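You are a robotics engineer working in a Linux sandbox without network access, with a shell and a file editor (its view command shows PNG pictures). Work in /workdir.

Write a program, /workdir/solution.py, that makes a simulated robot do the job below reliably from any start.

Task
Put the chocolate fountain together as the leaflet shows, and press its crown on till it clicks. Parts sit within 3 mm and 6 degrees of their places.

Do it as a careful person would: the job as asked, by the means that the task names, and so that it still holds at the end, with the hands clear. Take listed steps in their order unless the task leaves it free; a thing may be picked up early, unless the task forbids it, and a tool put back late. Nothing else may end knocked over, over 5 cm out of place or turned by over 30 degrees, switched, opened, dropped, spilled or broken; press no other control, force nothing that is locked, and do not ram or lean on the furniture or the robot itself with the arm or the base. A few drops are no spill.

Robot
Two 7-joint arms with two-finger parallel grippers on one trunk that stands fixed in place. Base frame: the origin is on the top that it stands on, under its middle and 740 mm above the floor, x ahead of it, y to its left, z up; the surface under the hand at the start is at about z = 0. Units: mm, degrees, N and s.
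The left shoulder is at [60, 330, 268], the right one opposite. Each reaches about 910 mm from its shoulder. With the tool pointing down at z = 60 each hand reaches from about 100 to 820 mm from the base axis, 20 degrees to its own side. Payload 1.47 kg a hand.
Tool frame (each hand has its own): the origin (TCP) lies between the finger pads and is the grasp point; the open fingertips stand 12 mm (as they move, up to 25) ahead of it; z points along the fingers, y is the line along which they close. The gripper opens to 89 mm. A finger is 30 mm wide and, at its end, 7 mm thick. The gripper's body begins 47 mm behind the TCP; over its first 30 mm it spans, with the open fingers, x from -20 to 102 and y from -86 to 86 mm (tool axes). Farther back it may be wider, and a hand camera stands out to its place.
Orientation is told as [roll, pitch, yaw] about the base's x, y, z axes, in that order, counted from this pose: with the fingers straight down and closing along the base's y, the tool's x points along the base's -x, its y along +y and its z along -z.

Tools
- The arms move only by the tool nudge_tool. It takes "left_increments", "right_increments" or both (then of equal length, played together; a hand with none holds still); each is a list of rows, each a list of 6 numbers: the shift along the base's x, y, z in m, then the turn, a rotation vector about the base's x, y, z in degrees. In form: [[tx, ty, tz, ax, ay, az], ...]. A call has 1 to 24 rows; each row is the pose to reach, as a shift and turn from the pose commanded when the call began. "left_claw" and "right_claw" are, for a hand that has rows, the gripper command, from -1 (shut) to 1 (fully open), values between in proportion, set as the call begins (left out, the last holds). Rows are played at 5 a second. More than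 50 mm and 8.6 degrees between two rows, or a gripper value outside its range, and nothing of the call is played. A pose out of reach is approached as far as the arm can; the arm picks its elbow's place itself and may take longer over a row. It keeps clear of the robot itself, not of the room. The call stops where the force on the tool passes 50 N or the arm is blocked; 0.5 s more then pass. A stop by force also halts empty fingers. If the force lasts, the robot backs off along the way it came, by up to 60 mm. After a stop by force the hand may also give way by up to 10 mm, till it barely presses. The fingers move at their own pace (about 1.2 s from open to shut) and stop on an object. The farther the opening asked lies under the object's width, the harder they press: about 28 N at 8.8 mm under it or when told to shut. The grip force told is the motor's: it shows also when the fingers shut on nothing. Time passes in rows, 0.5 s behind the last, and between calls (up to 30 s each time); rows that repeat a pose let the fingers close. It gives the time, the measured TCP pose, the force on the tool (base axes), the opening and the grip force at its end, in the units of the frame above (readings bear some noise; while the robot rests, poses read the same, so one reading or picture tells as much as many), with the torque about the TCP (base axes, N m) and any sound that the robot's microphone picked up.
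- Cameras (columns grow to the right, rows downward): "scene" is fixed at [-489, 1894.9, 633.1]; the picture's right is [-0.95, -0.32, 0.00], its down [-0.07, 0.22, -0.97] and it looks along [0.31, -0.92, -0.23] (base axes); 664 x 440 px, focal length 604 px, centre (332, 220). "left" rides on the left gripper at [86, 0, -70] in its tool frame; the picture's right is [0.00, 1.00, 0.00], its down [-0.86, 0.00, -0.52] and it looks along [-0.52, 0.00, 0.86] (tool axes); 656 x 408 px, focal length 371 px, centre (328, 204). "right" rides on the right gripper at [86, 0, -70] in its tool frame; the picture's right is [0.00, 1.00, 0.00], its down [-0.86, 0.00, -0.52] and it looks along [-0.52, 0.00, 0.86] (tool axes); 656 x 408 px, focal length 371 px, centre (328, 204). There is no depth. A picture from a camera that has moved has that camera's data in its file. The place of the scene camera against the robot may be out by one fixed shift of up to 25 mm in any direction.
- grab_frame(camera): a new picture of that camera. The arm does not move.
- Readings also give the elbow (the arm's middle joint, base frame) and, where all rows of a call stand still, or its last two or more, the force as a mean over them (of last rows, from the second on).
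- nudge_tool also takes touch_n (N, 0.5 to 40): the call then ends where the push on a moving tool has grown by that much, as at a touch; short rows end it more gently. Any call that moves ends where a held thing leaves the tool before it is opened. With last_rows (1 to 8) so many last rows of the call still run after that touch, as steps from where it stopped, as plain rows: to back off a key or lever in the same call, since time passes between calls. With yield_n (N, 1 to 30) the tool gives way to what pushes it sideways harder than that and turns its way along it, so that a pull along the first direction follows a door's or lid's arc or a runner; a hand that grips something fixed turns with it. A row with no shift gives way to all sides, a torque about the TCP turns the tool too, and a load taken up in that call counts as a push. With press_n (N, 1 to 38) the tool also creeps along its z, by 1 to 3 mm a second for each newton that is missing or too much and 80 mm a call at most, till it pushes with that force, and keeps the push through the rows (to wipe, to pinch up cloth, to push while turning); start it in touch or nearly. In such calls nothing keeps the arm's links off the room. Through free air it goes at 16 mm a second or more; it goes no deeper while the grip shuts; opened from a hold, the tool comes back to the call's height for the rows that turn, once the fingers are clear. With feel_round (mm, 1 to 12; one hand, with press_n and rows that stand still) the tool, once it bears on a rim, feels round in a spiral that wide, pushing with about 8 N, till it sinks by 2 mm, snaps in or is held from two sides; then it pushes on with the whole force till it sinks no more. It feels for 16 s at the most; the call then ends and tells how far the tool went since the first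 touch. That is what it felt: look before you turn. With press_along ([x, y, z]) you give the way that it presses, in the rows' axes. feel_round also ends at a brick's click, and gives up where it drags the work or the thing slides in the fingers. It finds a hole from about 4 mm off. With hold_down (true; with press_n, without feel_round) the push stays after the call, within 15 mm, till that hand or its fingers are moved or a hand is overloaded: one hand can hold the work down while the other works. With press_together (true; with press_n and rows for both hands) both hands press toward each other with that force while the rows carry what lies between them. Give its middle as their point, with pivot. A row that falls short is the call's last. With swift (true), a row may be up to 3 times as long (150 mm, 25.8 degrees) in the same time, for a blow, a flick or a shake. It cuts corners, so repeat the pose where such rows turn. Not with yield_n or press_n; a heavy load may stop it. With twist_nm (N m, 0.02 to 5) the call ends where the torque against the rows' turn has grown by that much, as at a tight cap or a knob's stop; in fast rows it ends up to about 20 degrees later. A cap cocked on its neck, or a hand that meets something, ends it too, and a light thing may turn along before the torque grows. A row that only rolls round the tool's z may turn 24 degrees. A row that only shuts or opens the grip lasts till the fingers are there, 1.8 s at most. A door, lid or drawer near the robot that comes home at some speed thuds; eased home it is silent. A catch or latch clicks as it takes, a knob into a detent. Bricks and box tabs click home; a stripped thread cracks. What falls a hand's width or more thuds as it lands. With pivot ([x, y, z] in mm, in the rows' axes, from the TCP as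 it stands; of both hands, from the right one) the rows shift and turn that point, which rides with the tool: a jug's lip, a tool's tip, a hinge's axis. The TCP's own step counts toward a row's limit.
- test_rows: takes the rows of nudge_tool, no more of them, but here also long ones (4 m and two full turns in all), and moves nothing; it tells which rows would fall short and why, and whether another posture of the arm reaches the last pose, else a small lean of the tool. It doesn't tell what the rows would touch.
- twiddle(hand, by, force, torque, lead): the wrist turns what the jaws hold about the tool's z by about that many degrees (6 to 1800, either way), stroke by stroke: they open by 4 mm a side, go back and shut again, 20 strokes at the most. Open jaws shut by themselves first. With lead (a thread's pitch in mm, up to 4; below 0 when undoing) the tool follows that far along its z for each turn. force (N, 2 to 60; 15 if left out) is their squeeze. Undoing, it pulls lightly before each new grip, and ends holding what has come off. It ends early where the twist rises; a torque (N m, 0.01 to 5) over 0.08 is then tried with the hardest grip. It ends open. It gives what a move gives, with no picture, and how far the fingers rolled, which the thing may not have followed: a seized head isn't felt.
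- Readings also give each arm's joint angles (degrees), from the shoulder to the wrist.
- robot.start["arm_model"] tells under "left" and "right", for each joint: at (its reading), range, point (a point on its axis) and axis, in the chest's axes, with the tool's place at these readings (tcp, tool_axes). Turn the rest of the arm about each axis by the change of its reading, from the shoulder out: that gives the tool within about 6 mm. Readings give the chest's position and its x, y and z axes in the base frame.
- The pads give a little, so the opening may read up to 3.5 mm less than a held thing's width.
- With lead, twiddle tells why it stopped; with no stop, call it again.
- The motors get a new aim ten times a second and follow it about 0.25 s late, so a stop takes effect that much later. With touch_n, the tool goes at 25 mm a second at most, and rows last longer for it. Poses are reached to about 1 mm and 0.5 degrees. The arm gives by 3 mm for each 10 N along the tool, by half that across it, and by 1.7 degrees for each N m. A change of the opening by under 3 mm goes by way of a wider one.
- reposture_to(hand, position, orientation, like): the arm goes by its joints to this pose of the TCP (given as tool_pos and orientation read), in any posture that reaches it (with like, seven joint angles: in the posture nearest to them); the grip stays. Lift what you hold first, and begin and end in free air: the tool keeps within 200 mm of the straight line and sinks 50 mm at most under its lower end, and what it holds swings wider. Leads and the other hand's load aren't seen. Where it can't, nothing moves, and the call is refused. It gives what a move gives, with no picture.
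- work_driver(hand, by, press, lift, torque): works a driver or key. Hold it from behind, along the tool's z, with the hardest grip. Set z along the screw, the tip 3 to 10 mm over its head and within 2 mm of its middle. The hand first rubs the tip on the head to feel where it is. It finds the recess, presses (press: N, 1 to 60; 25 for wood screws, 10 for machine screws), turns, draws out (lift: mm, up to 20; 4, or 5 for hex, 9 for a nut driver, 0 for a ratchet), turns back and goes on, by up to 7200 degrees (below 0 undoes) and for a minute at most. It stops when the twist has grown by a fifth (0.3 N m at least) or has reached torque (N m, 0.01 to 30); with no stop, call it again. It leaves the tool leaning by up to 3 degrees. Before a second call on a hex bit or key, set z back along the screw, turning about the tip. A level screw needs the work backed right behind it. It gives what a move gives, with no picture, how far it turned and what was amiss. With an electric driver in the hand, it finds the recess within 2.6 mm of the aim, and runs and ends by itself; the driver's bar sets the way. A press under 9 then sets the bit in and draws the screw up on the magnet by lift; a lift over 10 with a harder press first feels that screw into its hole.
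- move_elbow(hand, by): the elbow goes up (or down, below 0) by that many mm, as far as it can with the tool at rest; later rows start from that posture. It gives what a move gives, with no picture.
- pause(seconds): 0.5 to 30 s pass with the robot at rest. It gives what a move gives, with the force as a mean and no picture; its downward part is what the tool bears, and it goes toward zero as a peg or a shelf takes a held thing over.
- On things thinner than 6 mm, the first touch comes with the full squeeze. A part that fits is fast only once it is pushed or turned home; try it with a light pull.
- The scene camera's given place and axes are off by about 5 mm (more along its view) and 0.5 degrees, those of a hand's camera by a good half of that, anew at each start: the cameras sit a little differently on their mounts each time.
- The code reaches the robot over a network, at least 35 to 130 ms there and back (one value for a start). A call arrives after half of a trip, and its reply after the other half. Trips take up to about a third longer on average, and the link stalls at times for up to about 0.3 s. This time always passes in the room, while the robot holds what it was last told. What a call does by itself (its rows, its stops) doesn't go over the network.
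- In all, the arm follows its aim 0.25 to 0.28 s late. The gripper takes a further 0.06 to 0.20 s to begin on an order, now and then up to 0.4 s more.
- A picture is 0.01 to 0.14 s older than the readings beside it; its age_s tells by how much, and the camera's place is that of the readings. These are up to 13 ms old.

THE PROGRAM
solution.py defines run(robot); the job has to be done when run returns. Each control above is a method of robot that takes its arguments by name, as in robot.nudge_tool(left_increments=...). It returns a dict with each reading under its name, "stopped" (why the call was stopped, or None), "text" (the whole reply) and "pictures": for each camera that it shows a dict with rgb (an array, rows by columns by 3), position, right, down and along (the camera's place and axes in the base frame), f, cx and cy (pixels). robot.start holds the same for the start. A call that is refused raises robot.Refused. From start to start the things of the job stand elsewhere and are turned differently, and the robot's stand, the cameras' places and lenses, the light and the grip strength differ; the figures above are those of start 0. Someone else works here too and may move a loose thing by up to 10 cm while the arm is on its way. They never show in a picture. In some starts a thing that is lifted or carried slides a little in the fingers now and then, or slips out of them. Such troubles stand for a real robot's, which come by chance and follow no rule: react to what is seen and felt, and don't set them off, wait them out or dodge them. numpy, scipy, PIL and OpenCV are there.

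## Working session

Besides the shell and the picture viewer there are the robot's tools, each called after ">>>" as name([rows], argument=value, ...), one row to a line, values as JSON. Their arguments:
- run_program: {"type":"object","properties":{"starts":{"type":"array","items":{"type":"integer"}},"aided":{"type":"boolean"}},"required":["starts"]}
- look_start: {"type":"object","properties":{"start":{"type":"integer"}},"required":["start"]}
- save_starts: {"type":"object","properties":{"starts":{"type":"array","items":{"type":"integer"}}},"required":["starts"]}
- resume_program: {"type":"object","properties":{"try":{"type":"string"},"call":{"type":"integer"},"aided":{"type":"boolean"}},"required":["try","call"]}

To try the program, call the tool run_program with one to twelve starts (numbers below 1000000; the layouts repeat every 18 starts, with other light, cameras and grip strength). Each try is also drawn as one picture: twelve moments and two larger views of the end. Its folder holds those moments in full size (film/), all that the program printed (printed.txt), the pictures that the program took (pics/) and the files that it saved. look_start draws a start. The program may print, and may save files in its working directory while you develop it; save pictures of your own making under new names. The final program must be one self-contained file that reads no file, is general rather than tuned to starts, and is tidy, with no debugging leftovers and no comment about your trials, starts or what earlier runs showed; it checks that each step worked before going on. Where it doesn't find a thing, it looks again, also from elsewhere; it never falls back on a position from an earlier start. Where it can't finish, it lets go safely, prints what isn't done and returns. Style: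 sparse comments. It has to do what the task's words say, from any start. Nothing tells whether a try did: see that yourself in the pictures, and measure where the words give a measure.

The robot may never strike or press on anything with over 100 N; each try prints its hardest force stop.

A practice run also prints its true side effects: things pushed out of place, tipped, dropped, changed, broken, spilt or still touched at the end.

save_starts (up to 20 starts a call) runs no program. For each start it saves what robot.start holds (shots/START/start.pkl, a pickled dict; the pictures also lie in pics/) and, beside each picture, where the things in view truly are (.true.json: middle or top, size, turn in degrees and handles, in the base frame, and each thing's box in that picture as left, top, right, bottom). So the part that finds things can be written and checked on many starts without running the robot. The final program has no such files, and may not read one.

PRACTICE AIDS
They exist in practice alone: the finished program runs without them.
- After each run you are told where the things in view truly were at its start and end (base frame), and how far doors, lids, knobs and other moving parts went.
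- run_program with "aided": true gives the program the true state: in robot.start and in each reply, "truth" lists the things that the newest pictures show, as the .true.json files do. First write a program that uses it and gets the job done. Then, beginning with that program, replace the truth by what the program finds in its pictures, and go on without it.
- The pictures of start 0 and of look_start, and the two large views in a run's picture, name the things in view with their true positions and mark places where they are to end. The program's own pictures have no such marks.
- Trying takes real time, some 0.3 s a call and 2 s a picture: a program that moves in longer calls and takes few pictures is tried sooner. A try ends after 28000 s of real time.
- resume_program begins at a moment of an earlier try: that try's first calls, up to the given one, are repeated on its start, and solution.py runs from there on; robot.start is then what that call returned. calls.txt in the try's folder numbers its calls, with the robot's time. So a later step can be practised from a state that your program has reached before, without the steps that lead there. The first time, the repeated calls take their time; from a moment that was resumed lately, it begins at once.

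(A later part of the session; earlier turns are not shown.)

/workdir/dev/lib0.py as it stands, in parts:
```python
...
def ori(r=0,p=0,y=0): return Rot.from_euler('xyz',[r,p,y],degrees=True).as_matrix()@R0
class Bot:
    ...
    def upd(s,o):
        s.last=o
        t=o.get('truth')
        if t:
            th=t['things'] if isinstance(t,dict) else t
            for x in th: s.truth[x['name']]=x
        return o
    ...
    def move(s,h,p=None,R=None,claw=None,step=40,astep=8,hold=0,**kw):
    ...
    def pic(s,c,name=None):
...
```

>>> run_program(starts=[1], aided=true)

```text
start 1: the program ran to its end; ended at 44 s after 39 calls; force stops 0; side effects: none; picture: runs/003_start1/film.png
truly, at the start (base frame, mm): fountain base middle [311.0, 64.0, 45.0], turned 15.0 degrees; fountain basin middle [355.0, 315.0, 23.0], turned 88.0 degrees; auger middle [221.0, 240.0, 81.0], turned 88.0 degrees; fountain column middle [232.0, 498.0, 73.0], turned -15.0 degrees; large tier middle [403.0, -170.0, 23.0], turned 90.0 degrees; medium tier middle [277.0, -267.0, 23.0], turned 90.0 degrees; small tier middle [265.0, -145.0, 23.0], turned 90.0 degrees; fountain crown middle [409.0, -405.0, 14.0], turned 65.0 degrees; fountain leaflet middle [603.0, 85.0, 133.0], turned -92.0 degrees; basin tray middle [315.0, 312.0, 12.0], turned -92.0 degrees; tier tray middle [345.0, -215.0, 6.0], turned -90.0 degrees; green t-shirt middle [612.0, 467.0, 32.0]
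truly, at the end (base frame, mm): fountain base middle [339.0, 18.0, 45.0], turned 12.0 degrees; fountain basin middle [355.0, 315.0, 23.0], turned 88.0 degrees; auger middle [221.0, 240.0, 81.0], turned 88.0 degrees; fountain column middle [232.0, 498.0, 73.0], turned -15.0 degrees; large tier middle [403.0, -170.0, 23.0], turned 90.0 degrees; medium tier middle [277.0, -267.0, 23.0], turned 90.0 degrees; small tier middle [265.0, -145.0, 23.0], turned 90.0 degrees; fountain crown middle [409.0, -405.0, 14.0], turned 65.0 degrees; orange t-shirt middle [618.0, -353.0, 36.0]; tier tray middle [345.0, -215.0, 6.0], turned -90.0 degrees; basin tray middle [315.0, 312.0, 12.0], turned -92.0 degrees; green t-shirt middle [612.0, 467.0, 32.0]; fountain leaflet middle [603.0, 85.0, 133.0], turned -92.0 degrees
29.7, 98.3, 329.5] [-0.2, -0.1, -0.2] F [-0.2, -0.3, 0.3] gap 88.9 0.0 stop None t 15.0
move left [270.2 315.  255.3] -> [270.2, 314.6, 255.6] [0.0, -0.1, 0.2] F [-0.2, 0.4, 0.3] gap 88.9 0.1 stop None t 16.8
move left [322.  315.  169.8] -> [323.7, 315.3, 169.0] [0.0, 0.3, -0.2] F [-0.1, 0.2, -0.3] gap 88.9 0.1 stop None t 17.9
move left [323.7 315.3 300. ] -> [322.8, 315.2, 301.5] [-0.1, 0.0, -0.2] F [0.5, 0.6, -0.4] gap 88.9 0.0 stop None t 19.5
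move left [120.7 240.  339. ] -> [120.7, 241.0, 337.7] [0.0, -0.3, -0.1] F [-0.4, -0.6, 0.1] gap 88.9 0.0 stop None t 21.3
move left [172.4 240.  253.5] -> [172.7, 239.4, 253.8] [0.2, 0.3, 0.3] F [-0.4, 0.3, -0.4] gap 88.9 0.0 stop None t 22.6
move left [172.7 239.4 300. ] -> [171.6, 240.2, 301.0] [0.1, 0.2, 0.3] F [-0.7, -0.3, -0.4] gap 88.9 0.0 stop None t 23.6
move left [131.7 498.  331. ] -> [131.6, 497.3, 330.1] [-0.3, -0.2, -0.3] F [0.1, 0.9, 1.0] gap 88.9 0.0 stop None t 25.6
move left [183.4 498.  245.5] -> [183.7, 498.9, 245.3] [0.4, 0.3, 0.2] F [0.5, -0.3, 0.1] gap 88.9 0.0 stop None t 27.6
move left [183.7 498.9 300. ] -> [183.5, 498.6, 300.8] [0.5, 0.3, 0.2] F [-0.3, -0.2, 0.1] gap 88.9 0.2 stop None t 28.7
move left [350. 330. 330.] -> [350.0, 329.4, 329.2] [0.1, 0.1, 0.2] F [-0.4, -0.7, 0.9] gap 88.9 0.1 stop None t 30.5
move right [ 401.  -170.   108.5] -> [401.1, -169.9, 107.1] [-0.2, 0.1, 0.1] F [0.0, -0.5, 0.9] gap 88.8 0.0 stop None t 32.7
move right [ 401.1 -169.9  200. ] -> [401.0, -170.8, 200.4] [0.0, -0.2, 0.1] F [0.6, 0.3, -0.1] gap 88.8 0.0 stop None t 33.9
move right [ 275.  -267.   108.5] -> [275.7, -266.2, 109.3] [0.1, -0.2, 0.1] F [-0.6, -0.2, -0.6] gap 88.8 0.1 stop None t 35.5
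move right [ 275.7 -266.2  200. ] -> [274.6, -269.3, 141.3] [-1.1, 0.0, 0.2] F [-0.4, 0.5, 0.4] gap 88.8 0.2 stop stopped in row 3 (right hand): the arm was blocked (forearm on something outside); the commanded pose is now the measured one t 38.0
move right [ 263.  -145.   108.5] -> [262.1, -144.9, 108.3] [-0.3, 0.1, -0.1] F [0.2, 0.2, -0.3] gap 88.8 0.0 stop None t 39.4
move right [ 262.1 -144.9  200. ] -> [262.7, -144.9, 201.4] [0.1, 0.0, 0.0] F [-0.2, -0.1, -0.2] gap 88.8 0.1 stop None t 40.6
move right [ 407.  -405.    99.5] -> [407.9, -404.9, 97.8] [0.0, 0.3, 0.0] F [0.2, -0.7, -0.7] gap 88.8 0.0 stop None t 42.8
move right [ 407.9 -404.9  200. ] -> [407.4, -403.9, 200.8] [-0.1, 0.0, 0.0] F [-0.1, -0.2, 0.1] gap 88.8 0.1 stop None t 44.0
taken dict_keys(['stopped', 'text', 'taken', 'truth', 'pictures'])
```

```bash
cd /workdir/runs/003_start1; ls . pics film; head -c 3500 printed.txt | tail -c 2000; echo; cat calls.txt | cut -c1-200 | head -50
```

```text
.:
auger.pkl
base0.pkl
base1.pkl
basin.pkl
calls.txt
column.pkl
film
film.png
fountain_crown.pkl
large_tier.pkl
leaf0.pkl
leaf_-105.pkl
leaf_105.pkl
medium_tier.pkl
pics
printed.txt
small_tier.pkl
solution.py

film:
00_0s.png
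01_5s.png
02_11s.png
03_11s.png
04_17s.png
05_23s.png
06_29s.png
07_34s.png
08_39s.png
09_39s.png
10_44s.png
11_44s.png

pics:
000_left.json
000_left.png
000_right.json
000_right.png
000_scene.json
000_scene.png
003_left.json
003_left.png
006_left.json
006_left.png
008_left.json
008_left.png
012_left.json
012_left.png
014_left.json
014_left.png
019_left.json
019_left.png
024_left.json
024_left.png
028_left.json
028_left.png
033_right.json
033_right.png
037_right.json
037_right.png
041_right.json
041_right.png
044_right.json
044_right.png
046_scene.json
046_scene.png
, 'foot_top_z': [0.0, 12.0]}, {'name': 'green t-shirt', 'centre': [612.0, 467.0, 32.0], 'corners': [[520.0, 493.0, 2.0], [608.0, 379.0, 3.0], [701.0, 414.0, 21.0], [609.0, 580.0, 4.0]], 'top_z': 112.0}]
move right [ 300. -330.  380.] -> [319.3, -275.5, 376.4] [-0.1, -0.1, 0.1] F [0.3, 0.0, 0.8] gap 88.8 0.1 stop stopped in row 6 (right hand): the arm was blocked (forearm on something outside); the commanded pose is now the measured one t 2.6
time: 2.6
left_tool_pos: [405.2, 223.7, 305.3]
left_orientation: [0.1, -0.1, 0.1]
left_ft_force: [0.1, -0.6, -0.1]
left_wrist_torque: [0.01, 0.0, -0.01]
left_finger_gap: 88.9
left_grasp_force: 0.0
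left_joint angles: [78.8, -37.5, -46.3, 125.3, -26.4, 83.4, -137.5]
left_elbow: [67.2, 484.5, 517.8]
right_tool_pos: [319.3, -275.5, 376.4]
right_orientation: [-0.1, -0.1, 0.1]
right_ft_force: [0.3, 0.0, 0.8]
right_wrist_torque: [-0.02, 0.02, 0.01]
right_finger_gap: 88.8
right_grasp_force: 0.1
right_joint angles: [38.5, -42.6, -15.8, 126.5, -10.7, 94.8, -154.2]
right_elbow: [-50.9, -445.2, 517.7]
right joints allow a turn about the tool's z of: [360.0, -100.0]
the right forearm leant on something, up to 55 N
chest position: [0.0, 0.3, 267.9]
chest axes: [[1.0, 0.0, 0.0], [0.0, 1.0, 0.0], [0.0, 0.0, 1.0]]
hardest press of base, trunk or arm so far: 54 N
stops so far: 1
stopped in row 6 (right hand): the arm was blocked (forearm on something outside); the commanded pose is now the measured one
dict_keys(['stopped', 'text', 'time', 'left_tool_pos', 'left_orientation', 'left_ft_force', 'left_wrist_torque', 'left_finger_gap', 'left_grasp_force', 'left_joint angles', 'left_elbow', 'right_tool_pos', 'right_orientation', 'right_ft_force', 'right_wrist_torque', 'right_finger_gap', 'right_grasp_force', 'right_joint angles', 'right_elbow', "right joints allow a turn about the tool's z of", 'the right forearm leant on something, up to 55 N', 'chest position', 'chest axes', 'hardest press of base, trunk or arm so far', 'stops so far', 'stopped in r
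1 2.6 s nudge_tool
2 3.9 s nudge_tool
3 4.0 s grab_frame
4 5.4 s nudge_tool
5 5.4 s grab_frame
6 8.0 s nudge_tool
7 8.0 s grab_frame
8 10.8 s nudge_tool
9 12.1 s nudge_tool
10 12.2 s grab_frame
11 13.2 s nudge_tool
12 13.2 s grab_frame
13 15.0 s nudge_tool
14 16.8 s nudge_tool
15 17.9 s nudge_tool
16 18.0 s grab_frame
17 19.5 s nudge_tool
18 21.3 s nudge_tool
19 22.6 s nudge_tool
20 22.7 s grab_frame
21 23.6 s nudge_tool
22 25.6 s nudge_tool
23 27.6 s nudge_tool
24 27.6 s grab_frame
25 28.7 s nudge_tool
26 30.5 s nudge_tool
27 32.7 s nudge_tool
28 32.7 s grab_frame
29 33.9 s nudge_tool
30 35.5 s nudge_tool
31 35.5 s grab_frame
32 38.0 s nudge_tool
33 39.4 s nudge_tool
34 39.5 s grab_frame
35 40.6 s nudge_tool
36 42.8 s nudge_tool
37 42.9 s grab_frame
38 44.0 s nudge_tool
39 44.1 s grab_frame
```

View /workdir/runs/003_start1/film.png

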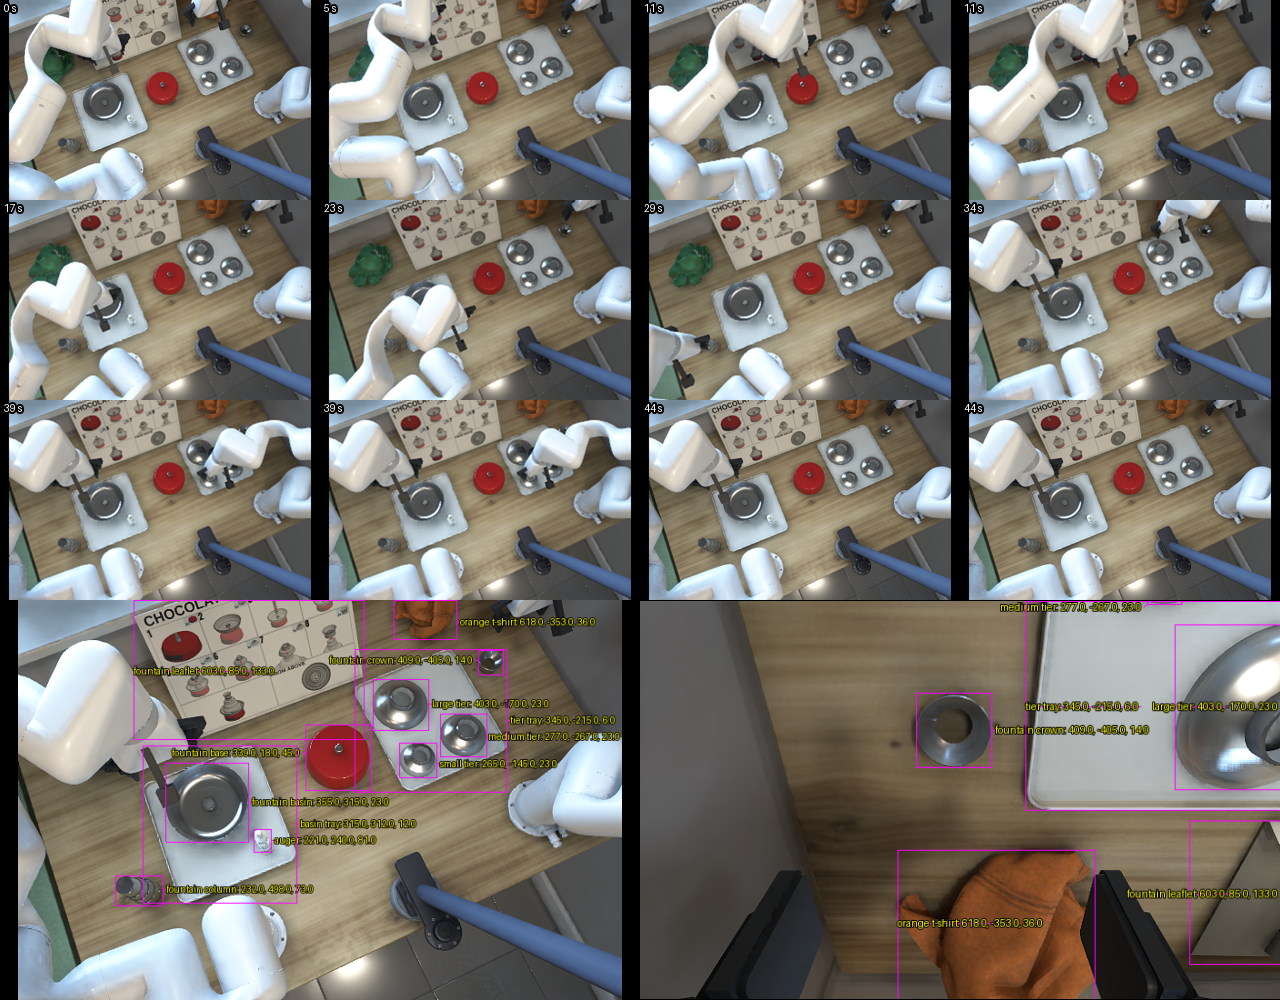

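```bash
cd /workdir; cat > dev/mont.py <<'E'
import sys,pickle,numpy as np,cv2
# mont.py out cols scale rot files...
out,cols,sc,rot=sys.argv[1],int(sys.argv[2]),float(sys.argv[3]),int(sys.argv[4])
ims=[]
for f in sys.argv[5:]:
    im=pickle.load(open(f,'rb'))['rgb'][...,::-1] if f.endswith('pkl') else cv2.imread(f)
    if rot: im=im[::-1,::-1]
    im=cv2.resize(np.ascontiguousarray(im),None,fx=sc,fy=sc,interpolation=cv2.INTER_CUBIC if sc>1 else cv2.INTER_AREA)
    cv2.putText(im,f.split('/')[-1][:24],(4,14),0,0.5,(0,255,255),1)
    ims.append(im)
h=max(i.shape[0] for i in ims);w=max(i.shape[1] for i in ims)
rows=(len(ims)+cols-1)//cols
M=np.zeros((rows*h,cols*w,3),np.uint8)
for k,i in enumerate(ims): M[k//cols*h:k//cols*h+i.shape[0],k%cols*w:k%cols*w+i.shape[1]]=i
cv2.imwrite(out,M)
E
R=runs/003_start1; python3 dev/mont.py pics/a.png 1 2 1 $R/leaf_105.pkl $R/leaf_-105.pkl;  python3 dev/mont.py pics/b.png 3 1 1 $R/{leaf0,base1,basin,auger,column,large_tier,medium_tier,small_tier,fountain_crown}.pkl
```

```text
(no output)
```

View /workdir/pics/a.png

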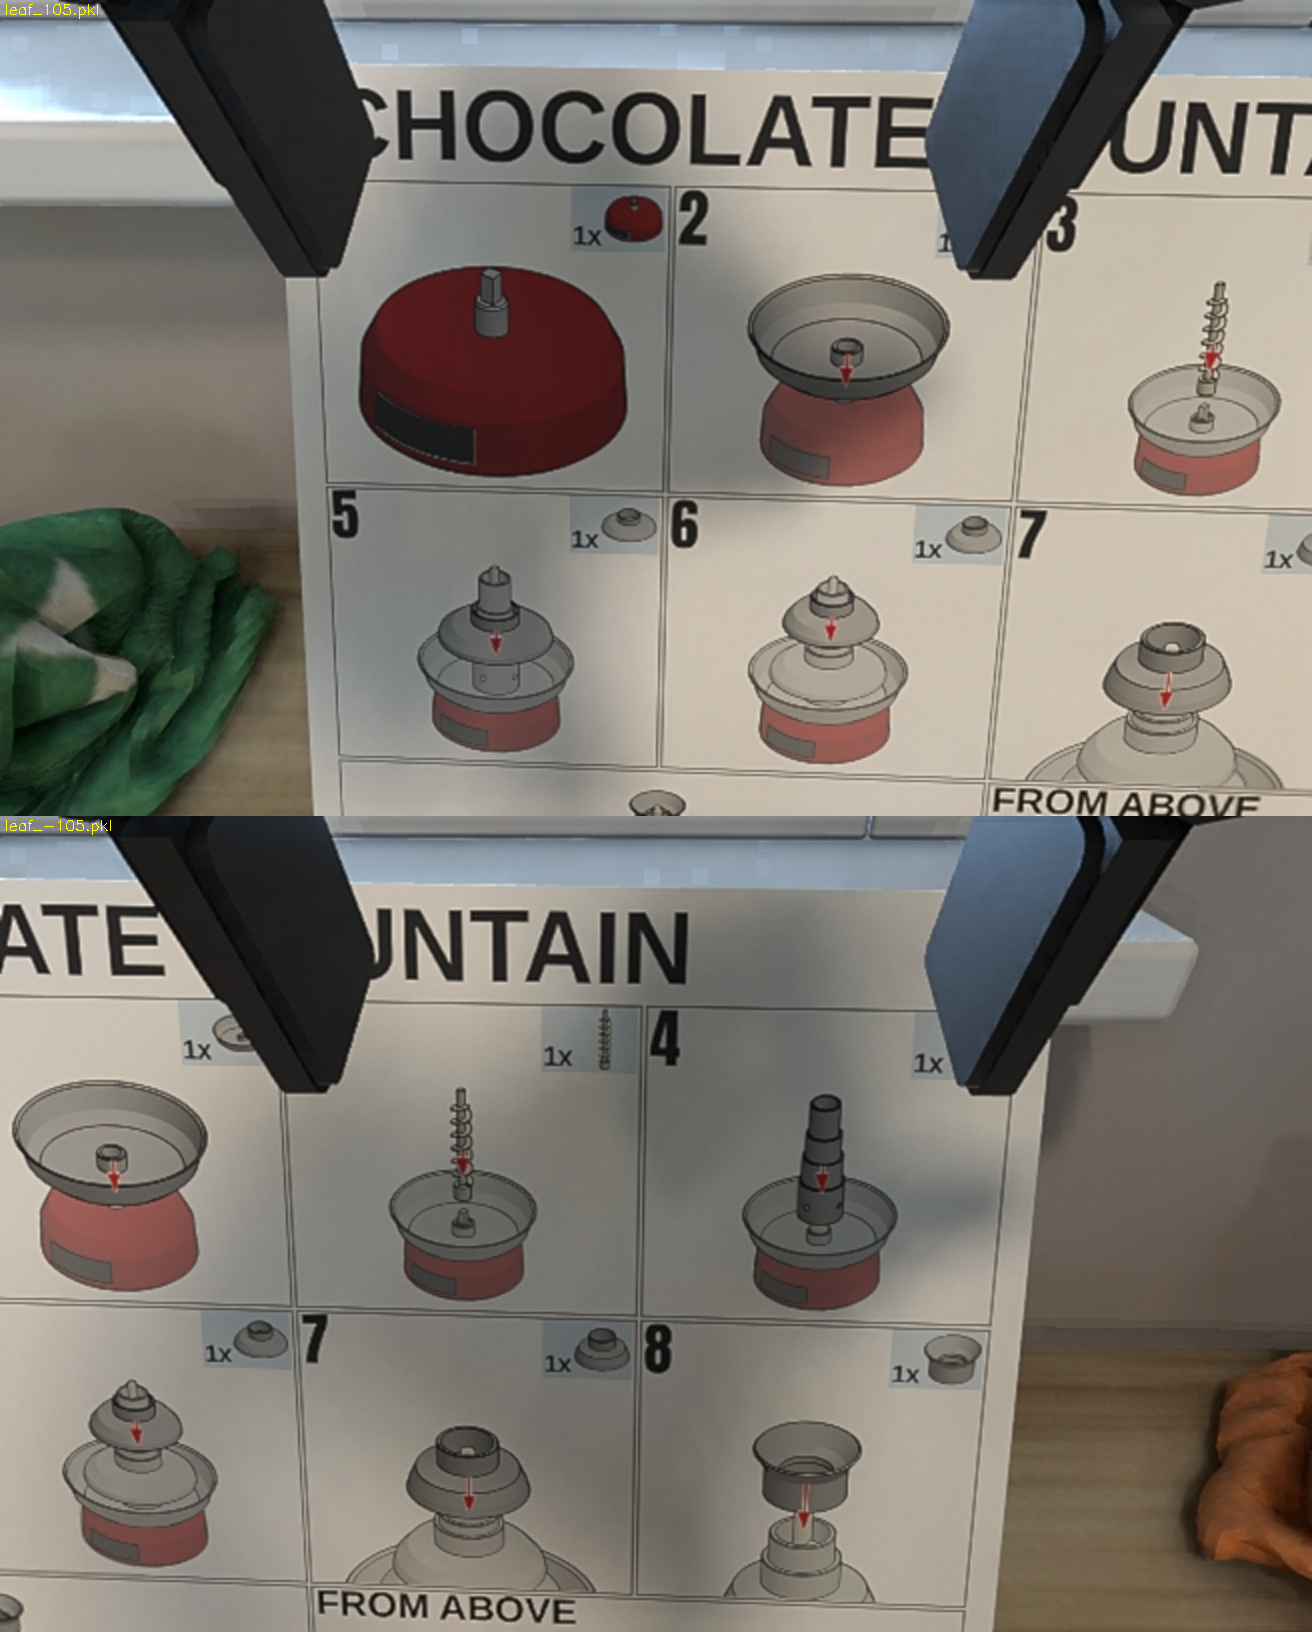

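View /workdir/pics/b.png

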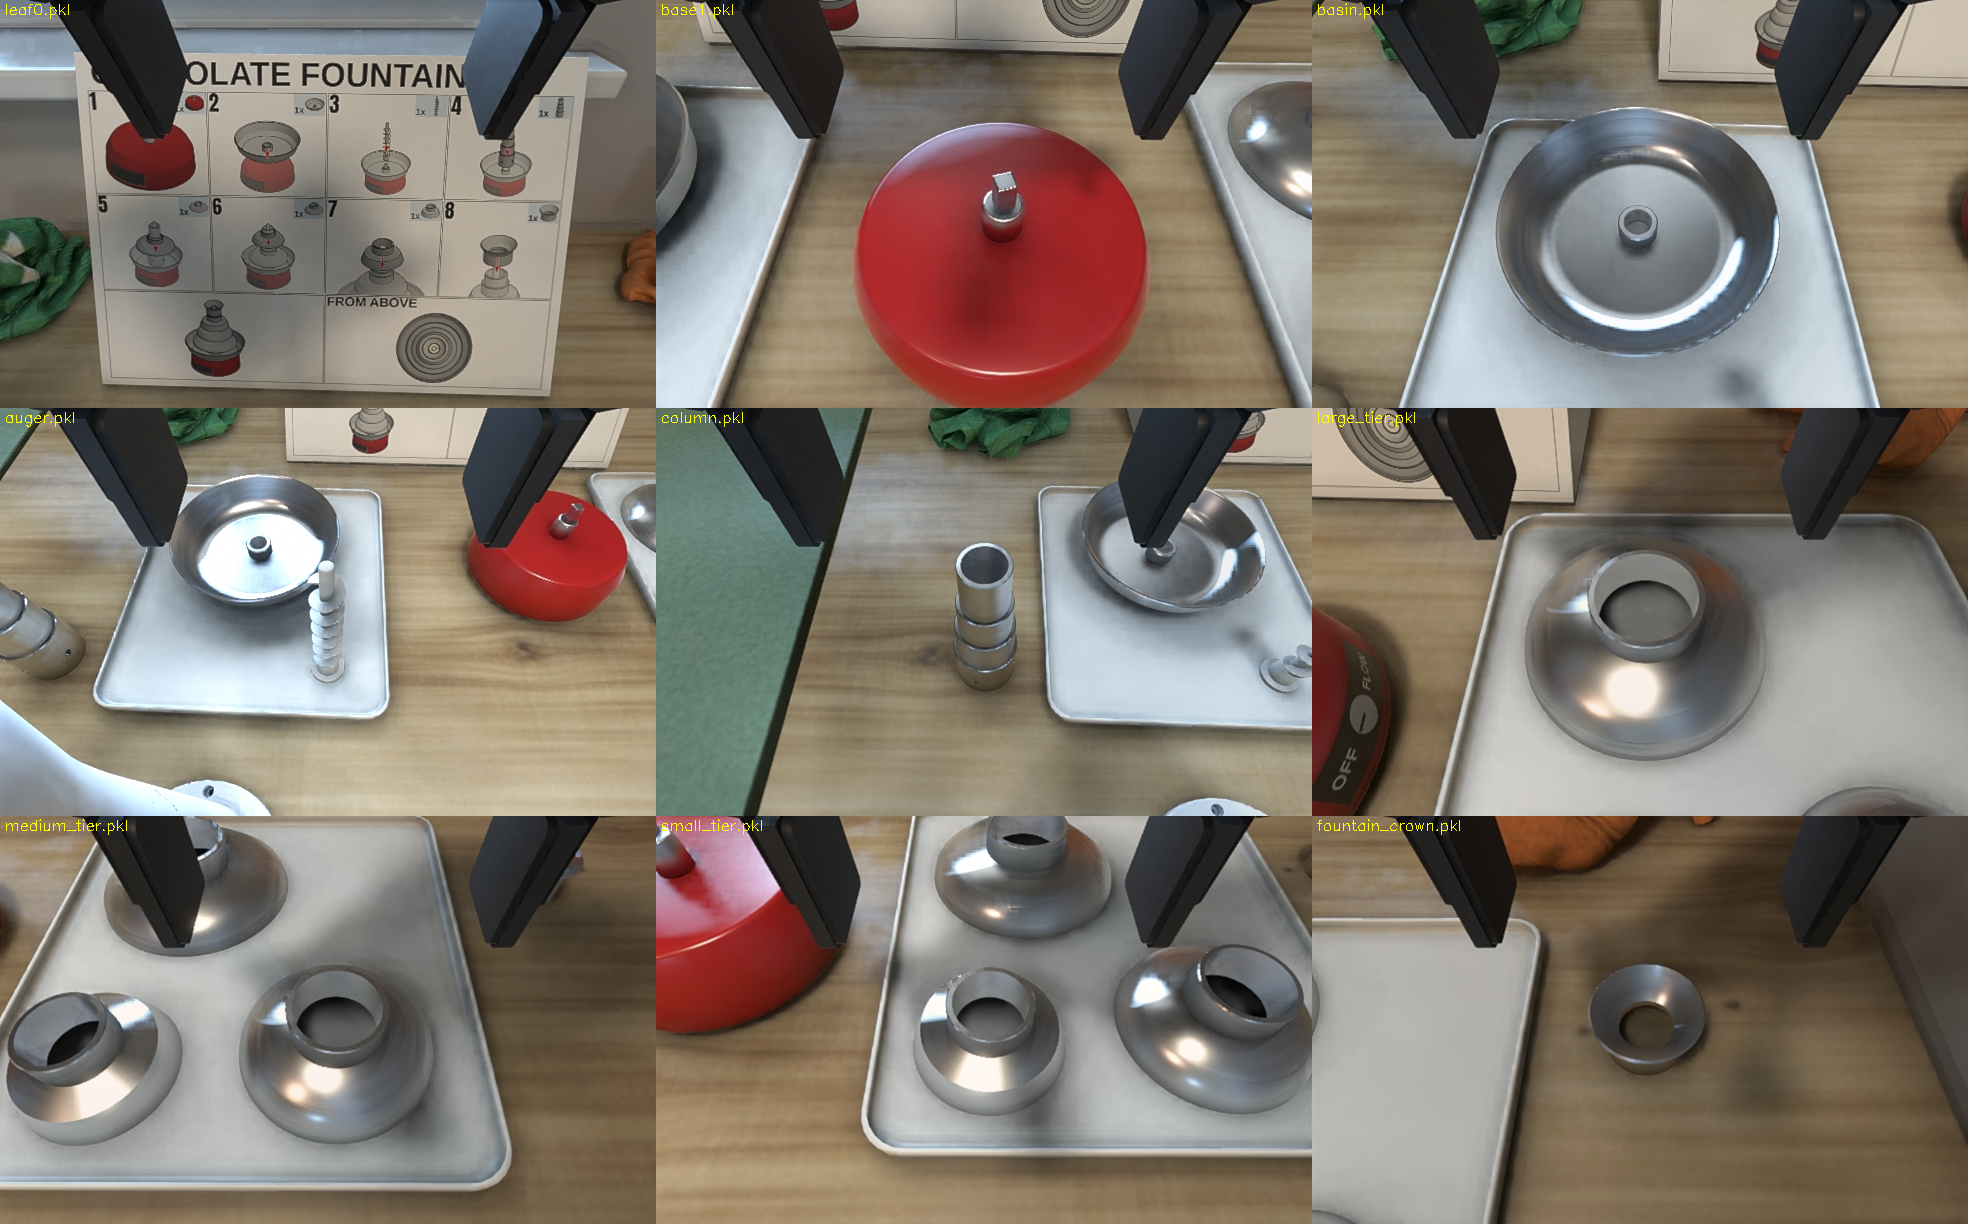

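```bash
cd /workdir; cat dev/lib0.py > solution.py; cat >> solution.py <<'E'
def run(robot):
    b=Bot(robot)
    log=[]
    def mv(h,p,R=None,pic=True):
        o=b.move(h,p,R)
        print('   J',o[h+'_joint angles'],'elbow',o[h+'_elbow'],[ (k,v) for k,v in o.items() if 'allow' in k])
        log.append({k:v for k,v in o.items() if k not in('pictures','truth')})
        if pic: b.pic('scene','s%02d'%len(log))
    mv('left',[400,330,330],ori())
    for k in range(2):
        mv('right',[400,-330,330],ori())
        mv('right',[400,-100,330],ori())
        mv('right',[250,-50,330],ori())
        mv('right',[300,-250,330],ori())
    mv('right',[400,-330,330],ori())
    o=b.upd(robot.move_elbow(hand='right',by=100)); print(o['text'])
    mv('right',[400,-330,331],ori())
    mv('right',[400,-100,330],ori())
    mv('right',[400,-330,330],ori())
    o=b.upd(robot.reposture_to(hand='right',position=[400,-330,330],orientation=[0,0,0],like=[-40,-20,45,110,15,85,-160])); print(o['text'])
    mv('right',[400,-330,331],ori())
    mv('right',[400,-100,330],ori())
    mv('right',[250,-50,330],ori())
    mv('right',[300,-250,330],ori())
    mv('right',[400,-330,330],ori())
    mv('right',[400,-330,330],ori(0,0,90))
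    mv('right',[400,-330,330],ori(0,0,0))
    mv('right',[400,-330,330],ori(0,0,-90))
    mv('right',[400,-330,330],ori(0,0,0))
    o=robot.test_rows(right_increments=[[0.5,0,0,0,0,0],[0,0,0,0,0,0],[-0.3,0,-0.2,0,0,0]]); print(o)
    pickle.dump((robot.start['arm_model'],log),open('log.pkl','wb'))
E
```

```text
(no output)
```

>>> run_program(starts=[7], aided=true)

```text
start 7: the program ran to its end; ended at 60 s after 47 calls; force stops 0; side effects: none; picture: runs/004_start7/film.png
truly, at the start (base frame, mm): fountain base middle [145.0, -170.0, 45.0], turned 58.0 degrees; fountain basin middle [356.0, 92.0, 23.0], turned 87.0 degrees; auger middle [220.0, 18.0, 81.0], turned 87.0 degrees; fountain column middle [219.0, 117.0, 77.0], turned -79.0 degrees; large tier middle [379.0, -169.0, 19.0], turned 48.0 degrees; medium tier middle [275.0, -509.0, 23.0], turned 90.0 degrees; small tier middle [262.0, -388.0, 23.0], turned 90.0 degrees; fountain crown middle [385.0, -559.0, 18.0], turned 33.0 degrees; fountain leaflet middle [600.0, -151.0, 133.0], turned -91.0 degrees; basin tray middle [315.0, 88.0, 12.0], turned -93.0 degrees; tier tray middle [343.0, -457.0, 6.0], turned -90.0 degrees; green t-shirt middle [612.0, 217.0, 32.0]; orange t-shirt middle [618.0, -603.0, 36.0]
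truly, at the end (base frame, mm): fountain base middle [145.0, -170.0, 45.0], turned 58.0 degrees; fountain basin middle [356.0, 92.0, 23.0], turned 87.0 degrees; auger middle [220.0, 18.0, 81.0], turned 87.0 degrees; fountain column middle [219.0, 117.0, 77.0], turned -79.0 degrees; large tier middle [379.0, -169.0, 19.0], turned 48.0 degrees; medium tier middle [275.0, -509.0, 23.0], turned 90.0 degrees; small tier middle [262.0, -388.0, 23.0], turned 90.0 degrees; fountain crown middle [385.0, -559.0, 18.0], turned 33.0 degrees; tier tray middle [343.0, -457.0, 6.0], turned -90.0 degrees; fountain leaflet middle [600.0, -151.0, 133.0], turned -91.0 degrees; green t-shirt middle [612.0, 217.0, 32.0]; basin tray middle [315.0, 88.0, 12.0], turned -93.0 degrees
6, -83.2, -42.8, 118.7, -56.2, 125.3, -28.3] elbow [183.7, -589.7, 343.5] [("right joints allow a turn about the tool's z of", [250.0, -160.0])]
move right [ 400. -330.  330.] -> [400.9, -329.7, 330.3] [0.2, -0.3, 0.4] F [0.0, -1.1, -0.2] gap 88.9 0.1 stop None t 60.0
   J [124.9, -95.1, -33.5, 116.1, -62.8, 141.4, -108.9] elbow [252.0, -554.9, 288.5] [("right joints allow a turn about the tool's z of", [340.0, -70.0])]
{'stopped': None, 'text': 'right hand would fall short: row 1, 2, 3 (row 1: the arm is stretched; short by 193.0 mm and 0.0 degrees; no clear posture reaches the last pose from here)', 'right hand would fall short': 'row 1, 2, 3 (row 1: the arm is stretched; short by 193.0 mm and 0.0 degrees; no clear posture reaches the last pose from here)', 'truth': [{'name': 'fountain base', 'centre': [145.0, -170.0, 45.0], 'size': [144.0, 144.0, 90.0], 'yaw': 58.0, 'tilt': 0, 'foot_top_z': [0.0, 90.0]}, {'name': 'fountain basin', 'centre': [356.0, 92.0, 23.0], 'size': [172.0, 172.0, 37.0], 'yaw': 87.0, 'tilt':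 0, 'foot_top_z': [4.0, 41.0]}, {'name': 'auger', 'centre': [220.0, 18.0, 81.0], 'size': [24.0, 24.0, 146.0], 'yaw': 87.0, 'tilt': 0, 'foot_top_z': [8.0, 154.0]}, {'name': 'fountain column', 'centre': [219.0, 117.0, 77.0], 'size': [52.0, 52.0, 146.0], 'yaw': -79.0, 'tilt': 0, 'foot_top_z': [4.0, 150.0]}, {'name': 'large tier', 'centre': [379.0, -169.0, 19.0], 'size': [128.0, 128.0, 38.0], 'yaw': 48.0, 'tilt': 0, 'foot_top_z': [0.0, 38.0]}, {'name': 'medium tier', 'centre': [275.0, -509.0, 23.0], 'size': [104.0, 104.0, 38.0], 'yaw': 90.0, 'tilt': 0, 'foot_top_z': [4.0, 42.0]}, {'name': 'small tier', 'centre': [262.0, -388.0, 23.0], 'size': [82.0, 82.0, 38.0], 'yaw': 90.0, 'tilt': 0, 'foot_top_z': [4.0, 42.0]}, {'name': 'fountain crown', 'centre': [385.0, -559.0, 18.0], 'size': [54.0, 54.0, 28.0], 'yaw': 33.0, 'tilt': 0, 'foot_top_z': [4.0, 32.0]}, {'name': 'tier tray', 'centre': [343.0, -457.0, 6.0], 'size': [260.0, 280.0, 12.0], 'yaw': -90.0, 'tilt': 0, 'foot_top_z': [0.0, 12.0]}, {'name': 'fountain leaflet', 'centre': [600.0, -151.0, 133.0], 'size': [420.0, 193.0, 265.0], 'yaw': -91.0, 'tilt': 0, 'foot_top_z': [0.0, 265.0]}, {'name': 'green t-shirt', 'centre': [612.0, 217.0, 32.0], 'corners': [[520.0, 243.0, 2.0], [608.0, 129.0, 3.0], [701.0, 164.0, 21.0], [609.0, 330.0, 4.0]], 'top_z': 112.0}, {'name': 'basin tray', 'centre': [315.0, 88.0, 12.0], 'size': [260.0, 280.0, 23.0], 'yaw': -93.0, 'tilt': 0, 'foot_top_z': [0.0, 23.0]}], 'pictures': {}}
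```

```bash
cd /workdir/runs/004_start7; cut -c1-230 printed.txt | sed -e 's/\[("right joints allow a turn about the tool.s z of",//' -e 's/F \[.*gap/gap/' | grep -v '^left_\|^chest\|wrist_torque\|finger_gap\|grasp_force\|ft_force' | head -90; cd /workdir;  python3 dev/mont.py pics/b.png 3 1 0 runs/004_start7/s{02,04,05,11,14,17,18,19,21}.pkl
```

```text
move left [400. 330. 330.] -> [397.4, 330.9, 330.2] [0.0, 0.0, 0.0] gap 88.6 0.1 stop None t 3.4
   J [17.1, -28.4, -13.2, 126.1, -6.3, 81.7, -173.7] elbow [-27.5, 370.0, 548.9] [("left joints allow a turn about the tool's z of", [70.0, -360.0])]
move right [ 400. -330.  330.] -> [402.8, -330.0, 331.8] [-0.1, 0.0, 0.0] gap 88.9 0.2 stop None t 4.8
   J [-44.8, -33.3, 33.2, 124.4, 17.5, 84.6, 162.2] elbow [-7.7, -221.9, 536.9]  [70.0, -360.0])]
move right [ 400. -100.  330.] -> [398.4, -103.4, 330.3] [0.0, 0.0, 0.0] gap 88.9 0.0 stop None t 7.4
   J [-63.8, -57.9, 58.4, 110.3, 47.9, 103.4, 171.4] elbow [0.3, -98.5, 446.9]  [20.0, -360.0])]
move right [250. -50. 330.] -> [263.0, -52.9, 327.2] [0.0, -0.2, 0.0] gap 88.9 0.1 stop None t 9.8
   J [-94.6, -105.6, 16.3, 112.6, 68.4, 162.9, 148.4] elbow [96.3, -37.9, 237.4]  [0.0, 0.0])]
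move right [ 300. -250.  330.] -> [300.8, -248.4, 331.2] [0.0, 0.0, 0.0] gap 88.9 0.0 stop None t 12.4
   J [-97.1, -94.6, 29.7, 127.3, 47.0, 137.5, 118.6] elbow [125.4, -39.1, 290.8]  [70.0, -360.0])]
move right [ 400. -330.  330.] -> [402.5, -330.2, 329.4] [0.2, 0.5, 0.0] gap 88.9 0.1 stop None t 13.8
   J [-111.8, -84.7, 42.1, 117.3, 57.3, 128.3, 117.0] elbow [198.2, -76.3, 334.3]  [70.0, -340.0])]
move right [ 400. -100.  330.] -> [399.0, -103.6, 332.1] [0.1, -0.2, -0.1] gap 88.9 0.0 stop None t 16.4
   J [-96.6, -92.8, 36.4, 105.6, 74.5, 141.8, 151.9] elbow [121.9, -39.3, 296.0]  [20.0, -360.0])]
move right [250. -50. 330.] -> [258.1, -52.0, 330.4] [-0.3, -0.5, 0.0] gap 88.9 0.1 stop None t 18.2
   J [-95.2, -105.5, 14.9, 112.1, 67.6, 163.8, 147.6] elbow [97.6, -36.4, 238.9]  [0.0, 0.0])]
move right [ 300. -250.  330.] -> [297.6, -250.0, 331.4] [0.2, 0.3, 0.1] gap 88.9 0.1 stop None t 21.1
   J [-97.2, -94.4, 29.6, 127.5, 46.3, 137.7, 117.8] elbow [124.1, -37.5, 292.1]  [70.0, -360.0])]
move right [ 400. -330.  330.] -> [401.6, -327.7, 328.2] [0.2, 0.3, 0.1] gap 88.9 0.0 stop None t 22.5
   J [-112.0, -85.6, 41.7, 117.7, 57.8, 129.0, 116.7] elbow [199.8, -74.1, 329.0]  [70.0, -350.0])]
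time: 23.8
right_tool_pos: [401.8, -327.1, 328.0]
right_orientation: [0.2, 0.1, 0.0]
right_joint angles: [-88.6, -63.5, 49.1, 121.2, 44.7, 105.9, 133.5]
right_elbow: [94.9, -83.7, 428.5]
move right [ 400. -330.  331.] -> [400.9, -330.3, 330.7] [-0.2, -0.1, 0.0] gap 88.9 0.0 stop None t 24.9
   J [-88.7, -63.5, 48.6, 121.1, 44.3, 105.8, 133.2] elbow [92.2, -84.2, 432.4]  [70.0, -360.0])]
move right [ 400. -100.  330.] -> [399.2, -101.3, 328.2] [-0.1, 0.0, 0.0] gap 88.9 0.0 stop None t 27.5
   J [-75.8, -73.5, 52.8, 108.3, 59.2, 117.4, 162.5] elbow [35.2, -55.9, 382.0]  [20.0, -360.0])]
move right [ 400. -330.  330.] -> [402.8, -330.2, 332.2] [-0.2, 0.0, 0.0] gap 88.9 0.0 stop None t 30.1
   J [-88.7, -62.9, 48.9, 120.6, 44.1, 105.6, 133.6] elbow [92.2, -83.1, 432.5]  [70.0, -360.0])]
time: 37.1
right_tool_pos: [400.3, -329.7, 329.8]
right_orientation: [0.1, 0.0, 0.0]
right_joint angles: [10.9, -27.3, -8.5, 125.8, -3.8, 81.3, -176.0]
right_elbow: [-23.2, -353.2, 553.8]
move right [ 400. -330.  331.] -> [399.3, -329.2, 331.0] [0.1, 0.0, 0.0] gap 88.9 0.0 stop None t 37.9
   J [10.9, -27.5, -8.4, 125.8, -3.8, 81.5, -175.9] elbow [-25.9, -354.1, 551.7]  [360.0, 0.0])]
move right [ 400. -100.  330.] -> [399.3, -104.5, 329.3] [-0.1, 0.0, -0.1] gap 88.9 0.1 stop None t 40.5
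   J [21.7, -14.2, 10.5, 114.8, 2.5, 79.2, -148.6] elbow [36.2, -330.5, 565.1]  [360.0, -30.0])]
move right [250. -50. 330.] -> [253.1, -46.5, 335.2] [-0.1, 0.0, -0.1] gap 88.9 0.1 stop None t 42.7
   J [29.8, -28.3, 19.9, 124.2, 9.3, 82.9, -133.7] elbow [-33.9, -361.0, 549.8]  [300.0, -50.0])]
move right [ 300. -250.  330.] -> [299.0, -248.3, 326.2] [-0.1, 0.0, -0.1] gap 88.9 0.1 stop None t 44.7
   J [23.4, -44.8, -2.9, 137.7, -2.1, 87.2, -158.5] elbow [-92.0, -403.1, 514.8]  [360.0, -110.0])]
move right [ 400. -330.  330.] -> [396.6, -328.3, 330.1] [-0.1, 0.1, 0.4] gap 88.9 0.1 stop None t 46.9
   J [21.3, -29.0, -16.1, 126.2, -7.9, 82.0, -172.1] elbow [-26.0, -378.7, 547.0]  [360.0, -70.0])]
move right [ 400. -330.  330.] -> [401.3, -333.6, 329.2] [0.2, -0.2, 75.9] gap 88.9 0.1 stop None t 50.5
   J [139.9, -102.8, -22.4, 113.6, -66.6, 156.0, -175.6] elbow [299.0, -505.5, 252.3]  [360.0, 0.0])]
move right [ 400. -330.  330.] -> [399.9, -330.0, 331.4] [-0.2, 0.1, 0.1] gap 88.9 0.1 stop None t 53.2
   J [125.3, -94.8, -33.4, 115.7, -62.5, 142.1, -108.1] elbow [254.4, -554.1, 284.2]  [340.0, -70.0])]
move right [ 400. -330.  330.] -> [400.1, -330.4, 329.1] [0.2, 0.2, -90.3] gap 88.9 0.0 stop None t 57.0
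   J [108.6, -83.2, -42.8, 118.7, -56.2, 125.3, -28.3] elbow [183.7, -589.7, 343.5]  [250.0, -160.0])]
move right [ 400. -330.  330.] -> [400.9, -329.7, 330.3] [0.2, -0.3, 0.4] gap 88.9 0.1 stop None t 60.0
   J [124.9, -95.1, -33.5, 116.1, -62.8, 141.4, -108.9] elbow [252.0, -554.9, 288.5]  [340.0, -70.0])]
{'stopped': None, 'text': 'right hand would fall short: row 1, 2, 3 (row 1: the arm is stretched; short by 193.0 mm and 0.0 degrees; no clear posture reaches the last pose from here)', 'right hand would fall short': 'row 1, 2, 3 (
```

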